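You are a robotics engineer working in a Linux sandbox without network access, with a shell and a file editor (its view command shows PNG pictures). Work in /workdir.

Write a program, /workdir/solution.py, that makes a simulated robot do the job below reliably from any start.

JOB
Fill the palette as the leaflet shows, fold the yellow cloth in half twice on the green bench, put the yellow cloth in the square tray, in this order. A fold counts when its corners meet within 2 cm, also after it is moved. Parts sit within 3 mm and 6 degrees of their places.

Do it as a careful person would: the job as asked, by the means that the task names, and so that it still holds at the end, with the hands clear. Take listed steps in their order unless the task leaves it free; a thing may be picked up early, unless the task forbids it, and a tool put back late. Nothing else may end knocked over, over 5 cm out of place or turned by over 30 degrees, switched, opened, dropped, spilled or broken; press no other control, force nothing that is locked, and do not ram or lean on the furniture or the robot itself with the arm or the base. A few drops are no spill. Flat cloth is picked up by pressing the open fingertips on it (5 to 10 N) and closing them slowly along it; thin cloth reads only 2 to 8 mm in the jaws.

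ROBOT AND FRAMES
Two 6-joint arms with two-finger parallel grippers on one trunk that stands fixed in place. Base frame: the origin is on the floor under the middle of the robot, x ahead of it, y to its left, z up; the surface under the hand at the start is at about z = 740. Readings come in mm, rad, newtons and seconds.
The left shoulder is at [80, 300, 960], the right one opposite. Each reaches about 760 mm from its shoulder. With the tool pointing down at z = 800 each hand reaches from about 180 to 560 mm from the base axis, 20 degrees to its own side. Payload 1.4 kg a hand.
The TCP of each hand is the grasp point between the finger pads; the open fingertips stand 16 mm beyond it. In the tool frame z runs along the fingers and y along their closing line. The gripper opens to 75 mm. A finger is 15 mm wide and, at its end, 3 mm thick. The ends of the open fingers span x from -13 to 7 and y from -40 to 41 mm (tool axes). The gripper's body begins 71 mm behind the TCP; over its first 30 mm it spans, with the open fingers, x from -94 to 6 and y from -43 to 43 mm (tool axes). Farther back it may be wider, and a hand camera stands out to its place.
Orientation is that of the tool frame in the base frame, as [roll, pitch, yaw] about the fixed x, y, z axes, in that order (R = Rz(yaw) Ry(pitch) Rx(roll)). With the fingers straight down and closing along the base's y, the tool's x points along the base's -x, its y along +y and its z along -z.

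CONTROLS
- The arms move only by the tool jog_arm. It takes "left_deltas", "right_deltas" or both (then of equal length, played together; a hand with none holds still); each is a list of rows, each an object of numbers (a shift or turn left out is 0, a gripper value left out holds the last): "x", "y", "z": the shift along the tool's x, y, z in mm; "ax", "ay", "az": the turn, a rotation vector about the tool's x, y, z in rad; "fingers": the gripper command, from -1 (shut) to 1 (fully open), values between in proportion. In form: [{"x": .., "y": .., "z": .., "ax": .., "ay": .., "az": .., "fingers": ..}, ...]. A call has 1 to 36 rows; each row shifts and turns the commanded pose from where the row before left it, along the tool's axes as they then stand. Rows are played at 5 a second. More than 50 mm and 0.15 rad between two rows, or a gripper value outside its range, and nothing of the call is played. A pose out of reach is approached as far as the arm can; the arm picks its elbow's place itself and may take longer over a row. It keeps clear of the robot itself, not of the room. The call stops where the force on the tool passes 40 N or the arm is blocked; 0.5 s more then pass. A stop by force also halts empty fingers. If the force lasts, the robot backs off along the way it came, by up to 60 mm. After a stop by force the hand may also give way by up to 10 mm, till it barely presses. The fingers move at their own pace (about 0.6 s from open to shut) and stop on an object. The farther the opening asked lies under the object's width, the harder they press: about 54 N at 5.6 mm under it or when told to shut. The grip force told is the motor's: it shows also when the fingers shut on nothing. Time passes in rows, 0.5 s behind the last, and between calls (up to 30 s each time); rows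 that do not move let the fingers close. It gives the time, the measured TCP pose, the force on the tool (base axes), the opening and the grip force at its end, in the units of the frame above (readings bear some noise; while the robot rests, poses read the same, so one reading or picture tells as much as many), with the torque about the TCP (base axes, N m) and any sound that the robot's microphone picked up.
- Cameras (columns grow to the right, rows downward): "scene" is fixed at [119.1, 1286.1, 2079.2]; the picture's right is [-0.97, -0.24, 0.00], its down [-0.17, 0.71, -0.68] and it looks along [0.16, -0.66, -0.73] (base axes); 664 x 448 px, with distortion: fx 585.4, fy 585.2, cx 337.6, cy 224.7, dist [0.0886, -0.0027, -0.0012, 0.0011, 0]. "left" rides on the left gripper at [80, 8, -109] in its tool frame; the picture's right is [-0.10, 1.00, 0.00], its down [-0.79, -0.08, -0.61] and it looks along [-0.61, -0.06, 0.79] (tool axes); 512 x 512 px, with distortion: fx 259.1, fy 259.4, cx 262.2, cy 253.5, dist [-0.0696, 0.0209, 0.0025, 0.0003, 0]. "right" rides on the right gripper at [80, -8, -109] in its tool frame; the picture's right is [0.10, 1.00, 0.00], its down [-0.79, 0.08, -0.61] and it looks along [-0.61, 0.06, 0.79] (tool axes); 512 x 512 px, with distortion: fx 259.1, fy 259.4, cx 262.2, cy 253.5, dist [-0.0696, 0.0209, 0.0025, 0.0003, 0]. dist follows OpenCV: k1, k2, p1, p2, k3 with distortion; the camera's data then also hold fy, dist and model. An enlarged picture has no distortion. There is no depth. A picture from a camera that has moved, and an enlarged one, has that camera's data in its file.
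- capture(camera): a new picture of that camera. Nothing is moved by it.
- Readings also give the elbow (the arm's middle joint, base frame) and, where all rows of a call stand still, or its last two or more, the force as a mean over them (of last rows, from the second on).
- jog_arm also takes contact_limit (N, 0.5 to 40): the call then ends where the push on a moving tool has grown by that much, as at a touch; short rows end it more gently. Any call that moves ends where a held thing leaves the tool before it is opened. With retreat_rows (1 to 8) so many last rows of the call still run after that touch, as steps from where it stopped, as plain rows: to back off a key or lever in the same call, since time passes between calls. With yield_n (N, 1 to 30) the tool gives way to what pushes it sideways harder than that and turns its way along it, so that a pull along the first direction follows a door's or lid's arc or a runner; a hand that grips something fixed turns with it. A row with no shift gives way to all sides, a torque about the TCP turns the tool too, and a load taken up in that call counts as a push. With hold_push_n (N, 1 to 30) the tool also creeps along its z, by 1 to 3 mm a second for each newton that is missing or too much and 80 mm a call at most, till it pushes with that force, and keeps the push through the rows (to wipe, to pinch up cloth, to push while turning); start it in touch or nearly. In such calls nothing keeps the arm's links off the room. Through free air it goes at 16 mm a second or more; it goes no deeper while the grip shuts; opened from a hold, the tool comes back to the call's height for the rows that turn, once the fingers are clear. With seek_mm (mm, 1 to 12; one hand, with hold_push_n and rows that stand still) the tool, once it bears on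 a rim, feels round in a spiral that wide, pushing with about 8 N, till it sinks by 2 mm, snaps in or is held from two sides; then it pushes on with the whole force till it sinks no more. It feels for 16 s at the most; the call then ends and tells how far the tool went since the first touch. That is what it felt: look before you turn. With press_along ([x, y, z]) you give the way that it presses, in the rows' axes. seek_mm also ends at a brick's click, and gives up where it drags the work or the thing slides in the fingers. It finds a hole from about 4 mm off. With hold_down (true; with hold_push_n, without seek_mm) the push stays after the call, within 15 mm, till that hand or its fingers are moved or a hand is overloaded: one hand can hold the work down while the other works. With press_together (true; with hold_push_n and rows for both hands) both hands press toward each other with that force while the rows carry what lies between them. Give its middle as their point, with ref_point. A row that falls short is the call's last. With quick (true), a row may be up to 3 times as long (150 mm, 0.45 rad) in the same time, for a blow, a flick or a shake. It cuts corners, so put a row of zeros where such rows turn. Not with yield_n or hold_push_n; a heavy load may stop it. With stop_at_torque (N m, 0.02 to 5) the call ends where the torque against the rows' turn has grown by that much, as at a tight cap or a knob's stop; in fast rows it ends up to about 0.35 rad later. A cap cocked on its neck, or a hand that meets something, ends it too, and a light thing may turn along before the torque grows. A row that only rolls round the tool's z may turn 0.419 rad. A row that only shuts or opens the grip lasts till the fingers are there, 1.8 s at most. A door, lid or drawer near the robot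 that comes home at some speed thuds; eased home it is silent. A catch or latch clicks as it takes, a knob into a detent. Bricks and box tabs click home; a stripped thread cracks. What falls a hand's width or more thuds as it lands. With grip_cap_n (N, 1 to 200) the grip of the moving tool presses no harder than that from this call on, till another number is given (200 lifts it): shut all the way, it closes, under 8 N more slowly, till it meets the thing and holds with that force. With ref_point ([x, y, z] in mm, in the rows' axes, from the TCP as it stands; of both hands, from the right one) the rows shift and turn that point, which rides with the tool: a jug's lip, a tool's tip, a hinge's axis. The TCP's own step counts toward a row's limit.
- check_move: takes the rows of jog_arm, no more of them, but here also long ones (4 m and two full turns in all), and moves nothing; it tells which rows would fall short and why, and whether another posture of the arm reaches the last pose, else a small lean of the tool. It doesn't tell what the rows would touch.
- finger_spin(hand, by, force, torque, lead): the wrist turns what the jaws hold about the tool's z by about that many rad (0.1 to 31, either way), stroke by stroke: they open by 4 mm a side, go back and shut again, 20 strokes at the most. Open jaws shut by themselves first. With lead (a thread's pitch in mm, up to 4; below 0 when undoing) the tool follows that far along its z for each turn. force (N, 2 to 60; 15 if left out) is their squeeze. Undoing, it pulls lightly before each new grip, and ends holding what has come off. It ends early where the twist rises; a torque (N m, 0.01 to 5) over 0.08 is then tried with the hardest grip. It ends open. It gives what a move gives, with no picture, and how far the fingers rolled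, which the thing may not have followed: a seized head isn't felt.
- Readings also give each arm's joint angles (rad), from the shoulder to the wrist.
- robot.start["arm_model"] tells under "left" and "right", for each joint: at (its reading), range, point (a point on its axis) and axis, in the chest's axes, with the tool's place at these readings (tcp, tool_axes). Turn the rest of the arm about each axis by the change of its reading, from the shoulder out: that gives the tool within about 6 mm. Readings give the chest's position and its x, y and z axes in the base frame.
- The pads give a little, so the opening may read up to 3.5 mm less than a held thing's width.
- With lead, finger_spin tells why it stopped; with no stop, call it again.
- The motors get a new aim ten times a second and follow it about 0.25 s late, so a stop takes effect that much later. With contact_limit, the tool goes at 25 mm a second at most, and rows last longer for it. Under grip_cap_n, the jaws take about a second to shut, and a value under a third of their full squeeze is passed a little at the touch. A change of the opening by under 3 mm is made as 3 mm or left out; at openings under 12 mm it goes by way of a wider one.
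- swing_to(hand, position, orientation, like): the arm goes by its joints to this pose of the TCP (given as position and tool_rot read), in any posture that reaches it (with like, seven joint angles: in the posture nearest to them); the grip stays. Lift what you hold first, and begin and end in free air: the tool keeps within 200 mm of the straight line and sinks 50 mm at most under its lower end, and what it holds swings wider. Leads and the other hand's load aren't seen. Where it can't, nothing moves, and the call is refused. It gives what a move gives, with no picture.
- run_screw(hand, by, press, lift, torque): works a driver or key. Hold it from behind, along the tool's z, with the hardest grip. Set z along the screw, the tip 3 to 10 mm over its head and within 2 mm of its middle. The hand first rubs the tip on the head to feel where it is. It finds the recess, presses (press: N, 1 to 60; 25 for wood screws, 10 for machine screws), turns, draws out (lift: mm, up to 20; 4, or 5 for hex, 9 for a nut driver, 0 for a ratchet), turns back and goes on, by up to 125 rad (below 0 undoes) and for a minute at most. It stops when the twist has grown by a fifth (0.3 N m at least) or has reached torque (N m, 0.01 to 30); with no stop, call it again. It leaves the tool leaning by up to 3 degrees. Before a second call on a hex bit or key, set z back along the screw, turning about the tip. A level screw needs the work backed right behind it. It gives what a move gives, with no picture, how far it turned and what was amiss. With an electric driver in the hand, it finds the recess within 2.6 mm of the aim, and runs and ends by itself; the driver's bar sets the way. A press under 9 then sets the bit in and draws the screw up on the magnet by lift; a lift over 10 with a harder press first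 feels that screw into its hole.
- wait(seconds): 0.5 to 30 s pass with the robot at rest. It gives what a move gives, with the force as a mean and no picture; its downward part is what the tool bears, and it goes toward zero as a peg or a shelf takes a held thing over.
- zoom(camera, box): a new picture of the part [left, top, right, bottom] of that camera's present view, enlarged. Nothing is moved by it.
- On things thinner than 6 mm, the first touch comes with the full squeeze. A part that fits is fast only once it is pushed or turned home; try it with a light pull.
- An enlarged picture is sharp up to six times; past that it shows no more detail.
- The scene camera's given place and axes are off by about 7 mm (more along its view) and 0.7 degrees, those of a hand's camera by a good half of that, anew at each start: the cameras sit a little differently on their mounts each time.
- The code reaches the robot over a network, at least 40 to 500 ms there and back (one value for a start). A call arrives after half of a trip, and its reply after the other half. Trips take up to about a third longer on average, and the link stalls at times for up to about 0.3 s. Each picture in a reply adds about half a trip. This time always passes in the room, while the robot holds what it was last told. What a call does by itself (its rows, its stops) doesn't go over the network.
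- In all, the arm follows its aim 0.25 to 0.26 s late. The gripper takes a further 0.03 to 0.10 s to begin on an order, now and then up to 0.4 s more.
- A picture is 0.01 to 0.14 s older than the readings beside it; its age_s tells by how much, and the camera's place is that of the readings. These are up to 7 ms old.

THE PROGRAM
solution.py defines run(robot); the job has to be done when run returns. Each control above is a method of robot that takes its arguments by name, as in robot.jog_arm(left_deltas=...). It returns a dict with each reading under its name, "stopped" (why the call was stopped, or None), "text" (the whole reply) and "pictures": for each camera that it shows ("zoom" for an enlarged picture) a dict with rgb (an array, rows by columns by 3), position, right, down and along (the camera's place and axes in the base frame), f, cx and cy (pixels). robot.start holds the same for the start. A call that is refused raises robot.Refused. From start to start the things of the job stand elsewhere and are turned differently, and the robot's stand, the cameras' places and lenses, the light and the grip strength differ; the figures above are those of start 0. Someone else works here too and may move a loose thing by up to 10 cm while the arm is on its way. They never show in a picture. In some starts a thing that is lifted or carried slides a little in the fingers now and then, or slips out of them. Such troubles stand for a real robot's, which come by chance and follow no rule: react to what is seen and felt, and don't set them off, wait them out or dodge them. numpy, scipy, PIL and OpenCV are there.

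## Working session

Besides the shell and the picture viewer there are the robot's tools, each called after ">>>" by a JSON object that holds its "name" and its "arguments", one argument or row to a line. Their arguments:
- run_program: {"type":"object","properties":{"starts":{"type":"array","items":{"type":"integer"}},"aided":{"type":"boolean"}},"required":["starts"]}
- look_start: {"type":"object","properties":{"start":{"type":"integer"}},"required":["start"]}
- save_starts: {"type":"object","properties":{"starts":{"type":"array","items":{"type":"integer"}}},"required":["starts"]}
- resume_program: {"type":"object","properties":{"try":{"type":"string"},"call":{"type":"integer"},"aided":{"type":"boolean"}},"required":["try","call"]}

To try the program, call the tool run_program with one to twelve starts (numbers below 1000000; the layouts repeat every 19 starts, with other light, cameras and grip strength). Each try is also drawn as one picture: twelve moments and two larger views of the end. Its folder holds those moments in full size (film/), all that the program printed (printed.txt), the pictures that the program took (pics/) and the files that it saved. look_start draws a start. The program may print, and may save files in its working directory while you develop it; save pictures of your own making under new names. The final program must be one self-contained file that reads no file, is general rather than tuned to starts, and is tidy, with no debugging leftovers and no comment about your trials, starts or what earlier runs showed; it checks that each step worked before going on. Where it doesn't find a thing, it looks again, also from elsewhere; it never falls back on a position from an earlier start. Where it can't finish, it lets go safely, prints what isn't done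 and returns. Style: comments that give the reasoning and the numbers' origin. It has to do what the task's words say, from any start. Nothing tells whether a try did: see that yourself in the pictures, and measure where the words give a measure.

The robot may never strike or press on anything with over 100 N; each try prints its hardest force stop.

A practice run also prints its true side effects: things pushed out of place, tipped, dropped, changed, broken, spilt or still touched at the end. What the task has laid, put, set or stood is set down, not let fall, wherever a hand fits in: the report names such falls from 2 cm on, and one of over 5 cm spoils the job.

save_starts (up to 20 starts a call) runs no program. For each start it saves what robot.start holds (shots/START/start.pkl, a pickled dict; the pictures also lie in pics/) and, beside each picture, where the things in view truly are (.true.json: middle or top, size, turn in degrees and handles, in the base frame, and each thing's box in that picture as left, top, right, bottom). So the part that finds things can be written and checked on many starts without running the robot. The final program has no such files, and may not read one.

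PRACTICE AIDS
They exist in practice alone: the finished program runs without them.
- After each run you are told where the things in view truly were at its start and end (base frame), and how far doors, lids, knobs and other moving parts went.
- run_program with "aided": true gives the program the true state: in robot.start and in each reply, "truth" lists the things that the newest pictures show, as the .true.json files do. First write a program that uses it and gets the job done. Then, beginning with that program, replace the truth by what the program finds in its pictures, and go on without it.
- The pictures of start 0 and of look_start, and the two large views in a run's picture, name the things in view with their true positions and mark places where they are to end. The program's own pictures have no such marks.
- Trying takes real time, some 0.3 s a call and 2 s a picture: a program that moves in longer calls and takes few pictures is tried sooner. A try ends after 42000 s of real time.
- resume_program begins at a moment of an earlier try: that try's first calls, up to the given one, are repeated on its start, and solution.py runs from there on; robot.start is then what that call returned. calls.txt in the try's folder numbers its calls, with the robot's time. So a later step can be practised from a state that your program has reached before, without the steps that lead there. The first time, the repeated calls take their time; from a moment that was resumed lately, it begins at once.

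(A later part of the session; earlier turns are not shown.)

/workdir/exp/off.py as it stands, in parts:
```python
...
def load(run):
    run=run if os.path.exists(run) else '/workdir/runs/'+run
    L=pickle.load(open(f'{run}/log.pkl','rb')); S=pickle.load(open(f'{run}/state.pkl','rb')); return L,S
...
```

```bash
cd /workdir; cat exp/f2.sh; echo; ./exp/f2.sh 048 4 19 | cut -c1-210; for s in 9 25 14; do grep -A14 "rim right" runs/049_start$s/notes.txt | tail -9 | cut -c1-200; done
```

```text
#!/bin/sh
# fold-2 notes: f2.sh RUN starts...
r=$1; shift; for s in "$@"; do echo "== $s"; awk '/^FOLD1/{buf=""} {buf=buf"\n"$0} END{print buf}' /workdir/runs/${r}_start$s/notes.txt | grep -v -e "shove w" -e "rim " -e "doubt" -e area -e SEEN -e '^$' -e '^  free' | sed 's/ log [0-9]*//; s/array//g; s/  */ /g' | cut -c1-190; done

== 4
FOLD1 L1 [276, 116, 741] 2-1 [6, -4, 4] | L4 [273, -198, 741] 3-4 [8, 2, 4] d [8, 9] top 759.0
 PLOUGH left 28 w 1.5 slid [ 8.8 22.3 16. ] lean 0.7 -0.46 [[0, -1, 0], [1, 0, 0], [10, -2, -1], [11, -4, 0]] held [[92, -80, -65], [96, -87, -66]]
 pitched L1 [276, 115, 741] 2-1 [7, -3, 4] | L4 [283, -202, 741] 3-4 [13, 3, 3] d [9, 14] top 773.0
 PLOUGH right 36 w 3.0 slid [ 3.5 18.1 -1.4] lean 0.0 -0.16 [[-2, -4, 0], [-2, -4, 1], [13, 32, 14], [19, 20, 15]] held [[19, 2, -3], [24, -14, -4]]
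 PLOUGH right 40 w 3.0 slid [ 5.4 20.6 -1.7] lean 0.0 -0.16 [[-1, -4, 0], [-1, -4, -1], [29, 22, 24], [12, 32, 17]] held [[5, -1, -17], [33, -9, -6]]
 PLOUGH right 44 w 3.2 slid [ 5.1 21.1 -1.6] lean 0.0 -0.16 [[0, -1, 0], [-1, -1, 0], [16, 26, 26], [15, 35, 21]] held [[8, 2, -21], [30, -7, -9]]
 up L1 [273, 106, 741] 2-1 [6, -3, 4] | L4 [299, -143, 818] 3-4 [20, 3, 16] d [8, 26] top 834.0
 held [[12, 2, -21], [32, -6, -7]]
 close L1 [273, 107, 741] 2 [6, -3, 5] 3 [36, -67, 94] 4 [19, -74, 75] max 121 top 835.0
 lower [278.4 119.4 740. ] seen [272.4 107.7 743. ] corner [-45.6 -39.4 0. ] held [[11, 2, -22], [29, -11, -7]]
 over L1 [273, 107, 741] 2 [5, -2, 1] 3 [33, -41, 51] 4 [15, -46, 33] max 73 top 792.0
 tips [([417.2, 79.1, 755.5]), ([318.4, 76.3, 756.3])] pitch 0.30
 left off L1 [272, 106, 741] 2 [5, -1, 1] 3 [33, -40, 51] 4 [16, -46, 32] max 73 top 792.0
 open L1 [272, 107, 741] 2 [1, -3, 2] 3 [-6, 16, 8] 4 [-5, 15, 13] max 22 top 763.0
FOLD2 L1 [272, 107, 741] 2 [1, -3, 2] 3 [-6, 16, 6] 4 [-4, 13, 19] max 24 top 763.0
 PLOUGH right 46 w 10.2 slid [ 2.1 23.4 -2.8] lean 0.0 0.05 [[-4, 2, 0], [-4, 0, 0], [-5, -1, -1], [0, -5, 9]] held [[93, 116, 29], [87, 113, 5]]
 lifted L1 [270, 114, 741] 2 [1, -5, 2] 3 [-6, 14, 7] 4 [2, 6, 28] max 29 top 788.0
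 wall L1 [301, -157, 741] 2 [0, -4, 2] 3 [-1, 16, 2] 4 [0, 4, 25] max 26 top 821.0
 laid L1 [300, -283, 746] 2 [1, -1, 2] 3 [4, 6, 13] 4 [-2, -9, 18] max 20 top 789.0
 tips [ 361.9 -429.8 762.6] tray [ 364. -372. 745.] [362.0, -368.0, 755.0] w 10.0
TRAY L1 [300, -283, 746] 2 [1, -1, 2] 3 [4, 5, 13] 4 [-3, -9, 17] max 19 top 768.0
== 19
FOLD1 L1 [286, 183, 750] 2-1 [2, -3, 11] | L4 [284, -128, 742] 3-4 [1, 3, 1] d [12, 3] top 761.0
 PLOUGH left 28 w 1.7 slid [ 0.5 19.2 9.8] lean 0.55 -0.15 [[1, 0, -1], [1, 0, -1], [10, -3, 1], [2, -2, -1]] held [[111, -42, -55], [120, -46, -58]]
 pitched L1 [287, 183, 749] 2-1 [2, -3, 11] | L4 [286, -129, 741] 3-4 [22, 4, 4] d [12, 23] top 774.0
 PLOUGH right 36 w 2.8 slid [ 4.7 20.2 0.2] lean 0.0 -0.15 [[-2, -2, -2], [-2, -3, -1], [12, 25, 24], [20, 21, 15]] held [[9, -2, -14], [22, -15, -3]]
 PLOUGH right 40 w 4.2 slid [ 5.6 19.4 -0.1] lean 0.0 -0.15 [[0, 0, 0], [0, 0, 0], [10, 22, 23], [16, 23, 13]] held [[10, -4, -14], [27, -15, -1]]
 up L1 [285, 182, 747] 2-1 [2, -5, 12] | L4 [303, -79, 807] 3-4 [17, 6, 15] d [13, 23] top 822.0
 held [[11, -2, -14], [29, -13, -3]]
 close L1 [286, 182, 747] 2 [2, -5, 13] 3 [29, -74, 81] 4 [13, -78, 65] max 113 top 828.0
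 lower [284. 190. 740.] seen [286.4 186.6 743. ] corner [-45.6 -34.5 0. ] held [[12, -2, -14], [29, -13, -2]]
 over L1 [286, 181, 749] 2 [3, -5, 12] 3 [35, -38, 33] 4 [23, -45, 16] max 61 top 782.0
 tips [([427.8, 158.1, 757.6]), ([334.2, 158.8, 757.7])] pitch 0.45
 left off L1 [286, 181, 749] 2 [2, -5, 12] 3 [35, -38, 33] 4 [23, -45, 16] max 61 top 782.0
 open L1 [284, 182, 742] 2 [0, -1, 2] 3 [9, 25, 1] 4 [6, 18, 13] max 28 top 762.0
FOLD2 L1 [284, 182, 742] 2 [0, -1, 2] 3 [9, 25, 1] 4 [6, 18, 13] max 28 top 762.0
 PLOUGH right 46 w 9.8 slid [ 5.3 27.8 0.5] lean 0.0 0.0 [[-19, -15, -1], [-19, -16, -2], [-25, -13, 2], [-26, -18, -6]] held [[106, 104, 31], [109, 93, 25]]
 lifted L1 [264, 170, 742] 2 [0, -1, 2] 3 [6, 26, 3] 4 [5, 13, 12] max 28 top 782.0
 wall L1 [287, -105, 742] 2 [-1, -1, 1] 3 [16, 15, 7] 4 [11, 2, 13] max 24 top 822.0
 laid L1 [290, -226, 746] 2 [0, 0, 2] 3 [17, 9, 10] 4 [11, -6, 18] max 22 top 786.0
 tips [ 356. -368.8 762.6] tray [ 358. -312. 745.] [359.0, -311.0, 755.0] w 9.5
TRAY L1 [290, -226, 746] 2 [0, 0, 2] 3 [16, 9, 10] 4 [11, -7, 17] max 21 top 770.0
     [444.9  25.6] h 2 doubt 0.8 true 206
--
  rim right corner [361.9  25.2 740. ] rim [362.   27.3 740. ] log 49
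  PLOUGH right 46 w 10.2 slid [ 6.2 30.6  2.4] lean 0.0 -0.04 [[-2, 10, 0], [-3, 10, 0], [-3, 11, 0], [-2, 10, 0]] held [[76, 124, 33], [78, 103, 19]]
  lifted L1 [285, 186, 751] 2 [-5, -2, 3] 3 [16, 9, 0] 4 [11, -13, 7] max 24 top 777.0 log 50
  wall L1 [298, -103, 752] 2 [-5, -3, 4] 3 [15, 5, 1] 4 [8, -14, 3] max 22 top 816.0 log 51
  laid L1 [303, -231, 758] 2 [-6, -6, 2] 3 [14, -1, 0] 4 [6, -19, 2] max 21 top 789.0 log 51
   tips [ 375.4 -366.5  761.7] tray [ 376. -309.  745.] [376.0, -305.0, 755.0] w 9.9
TRAY L1 [304, -231, 758] 2 [-7, -5, 2] 3 [12, -1, 0] 4 [4, -20, 2] max 21 top 771.0 log 51
     [292.    3.6] h 9 doubt 0.4 true 148
--
  rim right corner [372.7  15.7 740. ] rim [371.4  24.2 740. ] log 49
  PLOUGH right 46 w 7.8 slid [ 4.6 29.1  2.9] lean 0.0 0.15 [[-11, -8, 0], [-12, -7, 0], [-14, -7, 0], [-13, -6, -7]] held [[93, 101, 27], [96, 90, 22]]
  lifted L1 [258, 138, 741] 2 [1, 2, 1] 3 [6, 10, 9] 4 [4, -2, 11] max 15 top 787.0 log 50
  wall L1 [280, -131, 741] 2 [1, 2, 1] 3 [8, 9, 8] 4 [-2, -11, 9] max 22 top 834.0 log 51
  laid L1 [285, -260, 746] 2 [0, -3, 1] 3 [0, 4, 7] 4 [-13, -22, 10] max 29 top 797.0 log 51
   tips [ 366.6 -372.8  764.5] tray [ 367. -315.  745.] [370.0, -311.0, 755.0] w 3.0
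TRAY L1 [285, -260, 746] 2 [-1, -2, 1] 3 [0, 4, 7] 4 [-14, -21, 10] max 29 top 781.0 log 51
SEEN L1 [271, 191, 745] 2 [4, 0, 5] 3 [-6, 4, 7] 4 [20, -28, 11] max 41 top 777.0 log 50
--
  rim right corner [362.5  48.5 740. ] rim [361.9  53.5 740. ] log 50
  PLOUGH right 46 w 8.0 slid [ 5.5 29.8  0.7] lean 0.0 0.11 [[-6, -4, -1], [-6, -4, -1], [-7, -5, -1], [-7, -3, 3]] held [[98, 101, 26], [76, 70, 12]]
  lifted L1 [267, 180, 744] 2 [4, 1, 5] 3 [-7, 4, 8] 4 [17, -27, 15] max 40 top 788.0 log 51
  wall L1 [281, -113, 742] 2 [4, 1, 1] 3 [-6, 6, 1] 4 [16, -21, 15] max 38 top 828.0 log 52
  laid L1 [282, -247, 746] 2 [2, -1, 2] 3 [-9, 6, 3] 4 [-4, -17, 23] max 31 top 793.0 log 52
   tips [ 373.2 -348.2  761.1] tray [ 373. -291.  745.] [371.0, -286.0, 755.0] w 7.6
TRAY L1 [282, -247, 746] 2 [2, -1, 2] 3 [-9, 6, 3] 4 [-3, -16, 23] max 30 top 775.0 log 52
```

```bash
cd /workdir; cat exp/t5.py; cat exp/off.py; sed -n 1,200p exp/dev.py
```

```text
"kinematic dry run of plan v4 with hand-to-hand clearance: t5.py RUN:START[:y[:turn]] ..."
import sys,os,re; sys.path.insert(0,'/workdir/exp'); from fake import *
from scipy.spatial import cKDTree
import itertools
def surf(P,n=7):
    P=np.array(P,float); out=[]
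    from scipy.spatial import ConvexHull
    for t in ConvexHull(P).simplices:
        a,b,c=P[t]; m=int(max(np.linalg.norm(a-b),np.linalg.norm(a-c),np.linalg.norm(c-b))/n)+2
        out+=[a+(b-a)*i/m+(c-a)*j/m for i in range(m+1) for j in range(m+1-i)]
    return np.unique(np.round(np.array(out)/4)*4,axis=0)
box=lambda x,y,z:list(itertools.product(x,y,z))
for arg in sys.argv[1:]:
    run_,n,*rest=arg.split(':'); n=int(n)
    os.makedirs(f'/tmp/f/099_start{n}',exist_ok=True); os.chdir(f'/tmp/f/099_start{n}'); os.system('rm -f *')
    G={}; exec(compile(open('/workdir/solution.py').read(),'solution.py','exec'),G); globals().update({k:v for k,v in G.items() if k not in('G','n')})
    fk=Fake(n,G); rig,pal=setup(fk); fk.rig=rig; LIMIT[:]=[1e5,100,1e5]; Lf,R=rig.arms
    BODY=np.vstack([surf(box((-94,10),(-43,43),(-68,-101))),surf(box((-95,10),(-52,52),(-101,-170))),surf(box((10,100),(-30,30),(-92,-135))),surf(box((-95,5),(-45,45),(-170,-280)))]); FP=np.vstack([surf(f) for f in FINGER])
    worst={}
    def watch():
        P=[apply(a.true_of(fk.T[a.name]),np.vstack([BODY]+[(FP+[0,fk.w[a.name]/2,0])*[1,s,1] for s in (-1,1)])) for a in rig.arms]
        w=norm(apply(fk.T['left'],-WRIST_TO_TCP)-apply(fk.T['right'],-WRIST_TO_TCP))
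        d=cKDTree(P[0]).query(P[1],distance_upper_bound=99)[0].min() if w<400 else 99
        if d<int(os.environ.get('SHOW',0)):
            dd,ii=cKDTree(P[0]).query(P[1]); j=dd.argmin(); print('     ',rig.robot.calls,round(d),[(tips_of(a.true_of(fk.T[a.name])).round(),apply(inverse(a.true_of(fk.T[a.name])),p).round()) for a,p in zip(rig.arms,(P[0][ii[j]],P[1][j]))])
        for k,v in (('gap',d),('wrist',w),('x',min(p[p[:,2]<850,0].min(initial=999) for p in P))):
            if v<worst.get(k,(1e9,))[0]: worst[k]=(round(min(v,999)),rig.robot.calls)
    fk.watch=watch
    L=pickle.load(open(f'/workdir/runs/{run_}_start{n}/log.pkl','rb'))
    def mk(l):
        a=getattr(rig,l['cam']); r,w=a.read,a.width; a.read=l['read']; a.width=l['width']; v=View(l['pic'],a); a.read,a.width=r,w; return v
    txt=open(f'/workdir/runs/{run_}_start{n}/notes.txt').read(); ns=list(map(int,re.findall(r' log (\d+) t',txt))); TRUTH.update(L[ns[0]-1]['truth'])
    F=Folder(rig,pal); B=Bench([mk(l) for l in L[:6]],pal)
    def attempt(name,f):
        t=fk.t; worst.clear()
        try: f(); print('  ',name,'ok',round(fk.t-t),worst)
        except Exception as e:
            print('  ',name,repr(e),[(x.name,x.lineno) for x in traceback.extract_tb(e.__traceback__)][2:])
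    G['survey']=lambda *a:B; st=G['slide_tray']
    def st2(r,b,t,g): fk.shut=6; st(r,b,t,g); fk.shut=2; G['find_tray']=lambda v:g
    G['slide_tray']=st2
    attempt('room',F.make_room); print(n,F.place,F.tray_home[:3,3],F.tray[:3,3],round(F.bench.near),round(B.right_end),B.far[np.searchsorted(B.grid.low[1]+np.arange(len(B.far))*3,[-450,-350,-250,-100,0,100])])
    if rest: F.place[1]=float(rest[0])
    turn=float(rest[1]) if len(rest)>1 else 0
    F.cloth=Cloth([mk(l) for l in L[ns[0]-4:ns[0]]])
    def true(C): TRUTH['yellow cloth']=dict(TRUTH['yellow cloth'],own_corners=np.array(C).tolist())
    sq=lambda m,hx,hy,a=0:np.array([m+rot_z(a)@[x*hx,y*hy,0] for x,y in ((-1,-1),(1,-1),(1,1),(-1,1))])
    G['outermost']=lambda v,p,*a:p
    if not rest:
        attempt('clear',lambda:dev_clear(F))
        fk.poly=np.array([at_height(p,740) for p in F.cloth.grid.place(max(cv2.findContours(F.cloth.mask.astype('u1'),0,2)[0],key=len)[:,0])])
        holds,way=F.pairs()[0]
        Hold.moved_by=lambda s,v:np.zeros(3)
        attempt('take',lambda:F.take(holds)); attempt('lay',lambda:F.lay_out(F.hang(330),1)); attempt('lay-',lambda:F.lay_out(130,-1))
        fk.poly=sq(F.place-[15,0,0],152,152,.1); true(fk.poly[[3,0,1,2]]+[[0,0,0],[0,0,0],[0,0,9],[0,0,9]])
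        def f1():
            F.cloth=see_cloth(rig,F.place); F.cloth.corner_near=lambda p,w:TrueCorner(p,F.place); print(F.spread()); rig.move_both({a:[above(a,BENCH+80)] for a in rig.arms}); [inspect(F,a,F.corners[a],level(np.pi-a.side*np.pi/4)) for a in rig.arms]
        for arm,Lg in ((Lf,250),(Lf,195),(R,250),(R,195)):
            def pl():
                P=sq(F.place,152,152,0); P[[0,1] if arm is Lf else [2,3],1]+=arm.side*(304-Lg); fk.poly=P; true(P); F.cloth=see_cloth(rig,F.place); F.cloth.area=1e5
                F.cloth.corner_near=lambda p,w:TrueCorner(p,p+level(-arm.side*np.pi/4)) if (p[1]-P[:,1].mean())*arm.side>0 else None
                class T_: doubt=0; inward=level(arm.side*np.pi/4)
                ti=G['tips_in']; pe=F.peel
                def fake_tips(v): T_.point=at_height(tips_of(arm.pose),BENCH)-[20,arm.side*float(os.environ.get('S',205)),0]; return [T_]
                G['tips_in']=fake_tips; F.peel=lambda a,l:pe(a,Lg); F.holds={}
                try: assert F.take_near_edge(); F.lay_out(F.hang(F.hem),-1)
                finally: G['tips_in']=ti; del F.peel
            attempt(f'peel {arm.name} {Lg}',pl)
        fk.poly=sq(F.place-[15,0,0],152,152,.1)
        attempt('fold1',f1); os.system('grep -h -e pinch -e half -e tips notes.txt | cut -c1-150')
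    fk.poly=sq(at_height([F.hem+77+float(os.environ.get('DX',0)),F.place[1]],740),78,154,turn); true(fk.poly[[3,0,0,3]]); fk.shut=4; IDX[:]=[0,1,2,3]
    os.system('rm -f notes.txt')
    if not rest: attempt('unfold',lambda:(see(F,F.place-[70,0,0]),F.unfold()))
    attempt('fold2',lambda:(see(F,F.place-[70,0,0]),F.fold_again()))
    fk.poly=sq(at_height([F.hem+77,F.place[1]+77],740),78,78,turn); fk.shut=8; true(fk.poly[[3,3,3,3]])
    os.system('grep -h PLOUGH notes.txt | cut -c1-70')
    if not rest: attempt('pat',lambda:(rig.move(R,above(R),parked(R)),inspect(F,Lf,stack(),level(0.75*np.pi))))
    attempt('tray',lambda:(see(F,F.place+[-70,70,0]),F.put_in_tray()))
    attempt('intray',lambda:(rig.move(R,above(R)),inspect(F,R,F.tray[:3,3]+[-70,70,0],level(0.75*np.pi))))
    attempt('home',lambda:st(rig,B,F.tray,F.tray_home))
"offline helpers"
import sys,glob,os
sys.path.insert(0,'/workdir/exp'); from sheet import sheet
for f in sorted(glob.glob('/workdir/src/[1-8]*.py')): exec(compile(open(f).read(),f,'exec'))
import pickle,time
np.set_printoptions(precision=1,suppress=True,linewidth=200)
def load(run):
    run=run if os.path.exists(run) else '/workdir/runs/'+run
    L=pickle.load(open(f'{run}/log.pkl','rb')); S=pickle.load(open(f'{run}/state.pkl','rb')); return L,S
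_st=pickle.load(open('/workdir/shots/0/start.pkl','rb'))
def mkarm(l):
    a=Arm(l['cam'],_st); a.given_mount=l['given']; e=np.r_[l['errors'],np.zeros(len(USUAL_ERRORS)-len(l['errors']))]; a.set_errors(e); a.white_balance=l['wb']; return a
def mkview(l,a=None):
    a=a or mkarm(l); a.read=l['read']; a.width=l['width']; return View(l['pic'],a)
def bgr(v): return np.ascontiguousarray(v.colour.clip(0,255).astype('u1')[:,:,::-1])
def truth_pose(t): return pose(t['centre'],rot_z(t['yaw']*DEG))


# ---- dev helpers
import pickle,time,os,traceback
np.set_printoptions(precision=1,suppress=True,linewidth=200)
LOG=[]; TAG=['']; TRUTH={}; LIMIT=[900,3,3000]; TROUBLES=[0]; T0=time.time()
class Spy:
    def __init__(s,robot): s.r=robot; s.start=robot.start; s.Refused=robot.Refused; s.time=robot.start.get('time',0); s.note(robot.start); s.last=robot.start
    def note(s,r):
        for t in r.get('truth') or []:
            if 'centre' in t: TRUTH[t['name']]=t
        s.time=r.get('time',s.time); s.last=r
        if 'time' in r: s.reading=r
    def __getattr__(s,n):
        f=getattr(s.r,n)
        def g(**k):
            s.calls=s.__dict__.get('calls',0)+1
            if s.time-s.start.get('time',0)>LIMIT[0] or time.time()-T0>LIMIT[2]: raise KeyboardInterrupt('watchdog time')
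            if TROUBLES[0]>LIMIT[1]: raise KeyboardInterrupt('watchdog troubles')
            r=f(**k); s.note(r)
            if 'time' in r and 'yellow cloth' in TRUTH: print(s.calls,TAG[0],r['time'],r['left_position'],r['right_position'],r['left_gripper_width'],r['right_gripper_width'],r['left_ft_force'][2],r['right_ft_force'][2],TRUTH['yellow cloth']['own_corners'],file=open('trace.txt','a'))
            odd=[x for x in r if len(x)>22 and 'joint' not in x and 'times' not in x]
            if odd or r.get('stopped'): note('  call',s.calls,n,r.get('stopped'),[(x,r[x]) for x in odd])
            return r
        return g
_look=Rig.look
def look(self,arm,*a):
    v=_look(self,arm,*a)
    LOG.append(dict(cam=arm.name,tag=TAG[0],pic=dict(rgb=v.rgb,f=v.focal[0],fy=v.focal[1],cx=v.centre[0],cy=v.centre[1],dist=v.dist),read=v.read,width=v.width,errors=arm.errors.copy(),given=arm.given_mount,wb=arm.white_balance,
        truth={k:dict(t) for k,t in TRUTH.items()},time=self.robot.time,call=self.robot.__dict__.get('calls',0),poses={a.name:a.pose for a in self.arms},widths={a.name:a.width for a in self.arms}))
    v.index=len(LOG)-1
    return v
Rig.look=look
class Jpg:
    def __init__(s,a): s.b=cv2.imencode('.jpg',np.ascontiguousarray(a),[cv2.IMWRITE_JPEG_QUALITY,96,cv2.IMWRITE_JPEG_SAMPLING_FACTOR,cv2.IMWRITE_JPEG_SAMPLING_FACTOR_444])[1]
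    def __reduce__(s): return cv2.imdecode,(s.b,1)
def save(**k): pickle.dump([dict(l,pic=dict(l['pic'],rgb=Jpg(l['pic']['rgb']))) for l in LOG],open('log.pkl','wb')); pickle.dump(k,open('state.pkl','wb'))
def true_pose(name):
    t=TRUTH[name]; return pose(t['centre'],rot_z(t['yaw']*DEG))
START=int(os.path.basename(os.getcwd()).split('start')[-1].split('_')[0]) if 'start' in os.path.basename(os.getcwd()) else -1
def setup(robot,fresh=False):
    "rig with the calibration cached for this start"
    robot=Spy(robot); f=f'/workdir/cal/{START}.pkl'
    if os.path.exists(f) and not fresh:
        c=pickle.load(open(f,'rb'))
        if 'left' not in robot.start.get('pictures',{}) or 'right' not in robot.start['pictures']:
            robot.start=dict(robot.wait(seconds=.5)); robot.start['pictures']={n:dict(p,rgb=np.zeros((512,512,3),'u1')) for n,p in c['pics'].items()}
        rig=Rig(robot)
        for a in rig.arms: a.given_mount=c[a.name]['given']; a.set_errors(c[a.name]['errors']); a.white_balance=c[a.name]['wb']
        return rig,c['pal']
    rig=Rig(robot); TAG[0]='cal'; pal=calibrate(rig)
    pics={n:{k:v for k,v in robot.start['pictures'][n].items() if k!='rgb'} for n in ('left','right')}
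    c={a.name:dict(given=a.given_mount,errors=a.errors,wb=a.white_balance) for a in rig.arms}|dict(pal=pal,pics=pics)
    pickle.dump(c,open('cal.pkl','wb'))
    try: pickle.dump(c,open(f,'wb'))
    except Exception as e: print('cannot cache',e)
    return rig,pal
def scene(rig,box=None,tag=None):
    p=(rig.robot.capture(camera='scene')['pictures']['scene'] if box is None else rig.robot.zoom(camera='scene',box=box)['pictures']['zoom'])
    LOG.append(dict(cam='scene',tag=tag or TAG[0],pic=p,truth={k:dict(t) for k,t in TRUTH.items()},time=rig.robot.time,call=rig.robot.calls))
def scene_at(rig,p,size=500,tag=None):
    c=rig.robot.start['pictures'].get('scene') or pickle.load(open(f'/workdir/shots/{START}/start.pkl','rb'))['pictures']['scene']
    q=apply(inverse(camera_pose(c)),p); u=q[:2]/q[2]*c['f']+[c['cx'],c['cy']]; h=size/2/q[2]*c['f']
    u=np.clip(u,h,[664-h,448-h]); scene(rig,[int(u[0]-h),int(u[1]-h),int(u[0]+h),int(u[1]+h)],tag)
def own(): return np.array(TRUTH['yellow cloth']['own_corners'])
def run(robot):
    t0=time.time(); rig=None
    try:
        rig,pal=setup(robot); main(rig,pal)
    except (Exception,KeyboardInterrupt) as e:
        tb=traceback.extract_tb(e.__traceback__); print('EXC',repr(e)[:150],[(f.name,f.lineno) for f in tb][1:])
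    finally:
        save(**STATE); print('real',round(time.time()-t0),rig and rig.robot.time)
STATE={}
def note(*a):
    TROUBLES[0]+=str(a[0]).startswith('TROUBLE'); print(*a,file=open('notes.txt','a'))
def pan_errs(pans):
    o=[]
    for p in pans:
        tn=min([k for k in TRUTH if 'paint' in k],key=lambda k:norm(p.middle-TRUTH[k]['centre'])); u=TRUTH[tn]
        o.append(f"{p.hue}/{tn.split()[0]} {p.middle-u['centre']} {np.arccos(p.pose[2,2])/DEG:.0f}/{u['tilt']} {p.shade:.2f}")
    return o
```

```bash
cd /workdir; ./exp/f2.sh 049 9 7 4 25 14 6 | grep -v -e "^ lifted" -e "^ wall" -e "^ laid" -e "tips \[ " -e "left off" -e "PLOUGH right 46" -e "^ close" -e "^ up" -e "^ held" | cut -c1-175; python3 - <<'E'
import pickle
L=pickle.load(open('/workdir/exp/lay.pkl','rb'))
print(type(L), list(L[0].keys()) if isinstance(L[0],dict) else L[0])
E
```

```text
== 9
FOLD1 L1 [288, 182, 751] 2-1 [-4, -3, 4] | L4 [272, -130, 741] 3-4 [9, 2, 5] d [6, 10] top 757.0
 PLOUGH left 38 w 1.6 slid [ 1.3 23.9 16. ] lean 0.55 -0.04 [[2, -1, 0], [2, 0, 0], [2, -1, -2], [4, -1, 0]] held [[116, -35, -49], [123, -38, -51]]
 pitched L1 [290, 181, 751] 2-1 [-4, -2, 4] | L4 [277, -131, 741] 3-4 [21, 3, 4] d [6, 22] top 770.0
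 PLOUGH right 38 w 3.4 slid [ 5.6 22.6 2.5] lean 0.0 -0.19 [[0, 0, 0], [0, 0, -1], [12, 29, 27], [29, 22, 23]] held [[15, -1, -14], [17, -13, -8]]
 lower [284.8 189.4 740. ] seen [290.2 192. 743. ] corner [-48. -35.4 0. ] held [[16, 1, -14], [26, 0, -6]]
 over L1 [290, 181, 753] 2 [-5, -4, 5] 3 [30, -49, 25] 4 [24, -44, 22] max 63 top 778.0
 tips [([428.8, 149.8, 757.5]), ([338. , 145.8, 753.4])] pitch 0.56
 open L1 [287, 179, 750] 2 [-4, -2, 4] 3 [16, 13, -1] 4 [11, -9, 8] max 25 top 774.0
FOLD2 L1 [287, 179, 750] 2 [-4, -2, 4] 3 [16, 13, -1] 4 [11, -9, 8] max 25 top 774.0
TRAY L1 [304, -231, 758] 2 [-7, -5, 2] 3 [12, -1, 0] 4 [4, -20, 2] max 21 top 771.0
== 7
FOLD1 L1 [269, 173, 749] 2-1 [8, -2, -2] | L4 [284, -142, 743] 3-4 [7, 8, 9] d [8, 14] top 760.0
 PLOUGH left 38 w 1.8 slid [ 3.9 21.9 11.9] lean 0.5 -0.09 [[3, -2, -1], [3, -2, 0], [11, -7, -6], [12, -3, -2]] held [[113, -49, -50], [120, -54, -49]]
 pitched L1 [271, 171, 748] 2-1 [9, -2, -1] | L4 [302, -145, 741] 3-4 [9, 5, 2] d [9, 10] top 767.0
 PLOUGH right 38 w 2.5 slid [ 2.1 16.8 4.7] lean 0.0 -0.09 [[-2, -2, -1], [-2, -2, 0], [13, 17, 37], [16, 26, 27]] held [[21, -7, -21], [27, -6, -9]]
 lower [269.1 174.1 740. ] seen [268.6 172.1 743. ] corner [-42.9 -35.8 0. ] held [[25, -6, -19], [27, -4, -7]]
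 over L1 [267, 168, 744] 2 [8, -1, 4] 3 [29, -61, 34] 4 [25, -51, 25] max 76 top 778.0
 tips [([408.6, 144.4, 753.7]), ([317.7, 134.5, 754.3])] pitch 0.57
 open L1 [265, 165, 741] 2 [8, -1, 6] 3 [30, -59, 34] 4 [14, -39, 24] max 74 top 785.0
FOLD2 L1 [265, 165, 741] 2 [4, -2, 2] 3 [-1, 24, 5] 4 [6, -17, 16] max 43 top 779.0
TRAY L1 [300, -220, 746] 2 [1, -2, 2] 3 [10, 11, 9] 4 [-4, -28, 12] max 42 top 768.0
== 4
FOLD1 L1 [311, 133, 741] 2-1 [-3, -1, 10] | L4 [281, -183, 741] 3-4 [-2, 6, 10] d [10, 12] top 754.0
 PLOUGH left 38 w 0.0 slid [ 1.6 7.5 10. ] lean 0.7 -0.55 [[0, 0, 0], [0, 0, 0], [0, 0, -1], [0, 0, 0]] held [[107, -78, -87], [109, -83, -77]]
 PLOUGH left 42 w 2.0 slid [-1.1 8.6 13.4] lean 0.7 -0.4 [[0, 0, 0], [0, 0, 0], [2, 0, -1], [3, 0, 0]] held [[109, -57, -81], [110, -62, -71]]
 pitched L1 [311, 133, 741] 2-1 [-3, -2, 10] | L4 [293, -184, 741] 3-4 [6, 3, 4] d [11, 8] top 777.0
 PLOUGH right 38 w 3.2 slid [10.7 20. -1.2] lean 0.0 -0.25 [[-1, -1, 0], [-1, -1, 0], [28, 42, 30], [29, 23, 26]] held [[16, 15, -18], [15, -8, -14]]
 lower [311.2 137.1 740. ] seen [309.8 137.2 743. ] corner [-45.8 -31. 0. ] held [[30, 14, -12], [17, -8, -14]]
 over L1 [310, 132, 741] 2 [-3, 0, 7] 3 [30, -42, 48] 4 [24, -52, 39] max 70 top 789.0
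 tips [([451.5, 87. , 751.7]), ([352.2, 91.4, 751. ])] pitch 0.44
 open L1 [306, 128, 741] 2 [-3, 1, 1] 3 [27, 21, 22] 4 [39, -16, 29] max 53 top 781.0
FOLD2 L1 [306, 128, 741] 2 [-4, 1, 1] 3 [12, 28, 0] 4 [33, -3, 6] max 38 top 772.0
TRAY L1 [301, -285, 746] 2 [-1, 0, 3] 3 [5, 12, 3] 4 [24, -26, 6] max 43 top 771.0
== 25
FOLD1 L1 [275, 166, 743] 2-1 [14, 2, 5] | L4 [285, -145, 741] 3-4 [9, 3, 4] d [15, 10] top 759.0
 PLOUGH left 38 w 1.9 slid [ 6.2 28.4 15.7] lean 0.5 -0.28 [[3, -3, 0], [3, -4, 0], [21, -5, -1], [21, -6, 0]] held [[97, -74, -39], [105, -81, -42]]
 pitched L1 [278, 163, 743] 2-1 [14, 1, 6] | L4 [314, -151, 743] 3-4 [5, 5, 2] d [15, 7] top 767.0
 PLOUGH right 32 w 2.6 slid [ 6.2 19.3 -1.5] lean 0.0 -0.13 [[-1, -2, 0], [-2, -2, 0], [10, 18, 12], [15, 8, 7]] held [[21, -14, -5], [19, -30, -1]]
 lower [277.6 169.6 740. ] seen [278.4 165.8 743. ] corner [-39.2 -35. 0. ] held [[28, -14, -3], [31, -25, -1]]
 over L1 [277, 161, 741] 2 [5, 2, 1] 3 [11, -42, 27] 4 [11, -51, 23] max 58 top 778.0
 tips [([412.5, 132.6, 756.5]), ([324.9, 126.1, 756.4])] pitch 0.30
 open L1 [273, 154, 741] 2 [2, 2, 1] 3 [9, 10, 9] 4 [8, -3, 19] max 21 top 784.0
FOLD2 L1 [273, 154, 741] 2 [2, 2, 1] 3 [9, 10, 9] 4 [7, -3, 19] max 20 top 784.0
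TRAY L1 [285, -260, 746] 2 [-1, -2, 1] 3 [0, 4, 7] 4 [-14, -21, 10] max 29 top 781.0
== 14
FOLD1 L1 [273, 196, 750] 2-1 [13, -1, 13] | L4 [274, -114, 743] 3-4 [8, 3, 4] d [18, 9] top 763.0
 PLOUGH left 38 w 2.3 slid [ 0.4 22.2 10.8] lean 0.45 0.01 [[2, -2, -1], [-2, -3, -3], [14, -6, -2], [15, -8, -2]] held [[110, -34, -38], [118, -40, -39]]
 pitched L1 [275, 194, 749] 2-1 [9, -2, 11] | L4 [294, -122, 744] 3-4 [6, 6, 2] d [14, 9] top 766.0
 PLOUGH right 32 w 2.7 slid [ 2.2 18. 6. ] lean 0.0 -0.14 [[0, 0, 0], [-1, 0, 0], [4, 35, 27], [10, 20, 21]] held [[27, 8, -10], [24, -14, -6]]
 lower [273.5 201.2 740. ] seen [274.1 197.8 743. ] corner [-35.5 -33. 0. ] held [[29, 6, -7], [5, -12, 0]]
 over L1 [272, 191, 746] 2 [7, -3, 12] 3 [14, -31, 29] 4 [36, -50, 17] max 64 top 775.0
 tips [([403.4, 162.5, 754.5]), ([313.1, 156.7, 752.4])] pitch 0.30
 open L1 [271, 191, 745] 2 [7, -2, 11] 3 [6, 5, 17] 4 [22, -27, 9] max 37 top 778.0
FOLD2 L1 [271, 191, 745] 2 [4, 0, 5] 3 [-6, 4, 7] 4 [20, -28, 11] max 41 top 777.0
TRAY L1 [282, -247, 746] 2 [2, -1, 2] 3 [-9, 6, 3] 4 [-3, -16, 23] max 30 top 775.0
== 6
FOLD1 L1 [282, 170, 751] 2-1 [4, 10, -4] | L4 [275, -135, 745] 3-4 [10, 3, 1] d [11, 10] top 758.0
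 call 170 jog_arm stopped in row 2 (left hand): the held thing left the tool; the commanded pose is now the measured one [('stopped in row 2 (left hand)', 'the held thing left
 PLOUGH left 38 w 2.1 slid [-0.6 24.3 13.3] lean 0.55 0.0 [[5, -10, -1], [8, -12, -1], [22, -11, -3], [11, -12, 0]] held [[91, -45, -38], [107, -49, -51]]
 pitched L1 [287, 160, 750] 2-1 [7, 8, -4] | L4 [286, -147, 744] 3-4 [48, 19, -1] d [11, 52] top 771.0
 PLOUGH right 32 w 1.9 slid [ 3.8 16.6 3.7] lean 0.0 -0.15 [[0, 1, 0], [0, 0, 0], [7, 10, 4], [26, 28, 24]] held [[-17, 0, 13], [11, -2, -9]]
 lower [276. 184. 740.] seen [287.7 170.2 743. ] corner [-37.2 -29.6 0. ] held [[-6, -23, 47], [12, -3, -9]]
 over L1 [286, 161, 749] 2 [8, 7, -3] 3 [51, -30, -5] 4 [32, -42, 28] max 63 top 780.0
 tips [([416.5, 133.5, 756.5]), ([330. , 135.2, 758.8])] pitch 0.57
 open L1 [286, 161, 749] 2 [7, 7, -3] 3 [52, -28, -5] 4 [40, -2, 31] max 59 top 780.0
FOLD2 L1 [286, 161, 749] 2 [7, 7, -3] 3 [53, -28, -5] 4 [28, -11, 39] max 60 top 788.0
<class 'dict'> ['china palette', 'yellow paint pan', 'orange paint pan', 'red paint pan', 'purple paint pan', 'blue paint pan', 'green paint pan', 'brown paint pan', 'black paint pan', 'yellow cloth', 'green bench', 'square tray', 'pan board']
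```

```bash
cd /workdir; cat exp/showtag.py; python3 - <<'E'
import pickle,numpy as np
L=pickle.load(open('/workdir/exp/lay.pkl','rb'))
for k in range(19):
    t=L[k]; b=t['green bench']; p=t['china palette']; w=t['pan board']
    print(k,'bench',b['centre'],b.get('size'),'pal',p['centre'],p['yaw'],'board',w['centre'],w['yaw'],'tray',t['square tray']['centre'])
E
python3 exp/showtag.py 049 "fold2=range(2,8)" 6 330 9,7,4,14
```

```text
import sys,glob,pickle
sys.path.insert(0,'/workdir/exp'); from sheet import sheet
# showtag.py RUNNO "tag:slice,..." cols size starts
ims=[];tags=[]
for s in sys.argv[5].split(','):
    L=pickle.load(open(f'/workdir/runs/{int(sys.argv[1]):03d}_start{s}/log.pkl','rb'))
    for part in sys.argv[2].split(';'):
        tag,ids=part.split('=')
        have=[i for i,l in enumerate(L) if l['tag']==tag]
        for k in eval(ids):
            if -len(have)<=k<len(have): i=have[k]; ims.append(L[i]['pic']['rgb'][:,:,::-1]); tags.append(f"s{s} {i} {L[i]['cam'][0]} {tag}")
sheet(ims,int(sys.argv[3]),int(sys.argv[4]),tags=tags)Traceback (most recent call last):
  File "<stdin>", line 5, in <module>
KeyError: 'centre'
```

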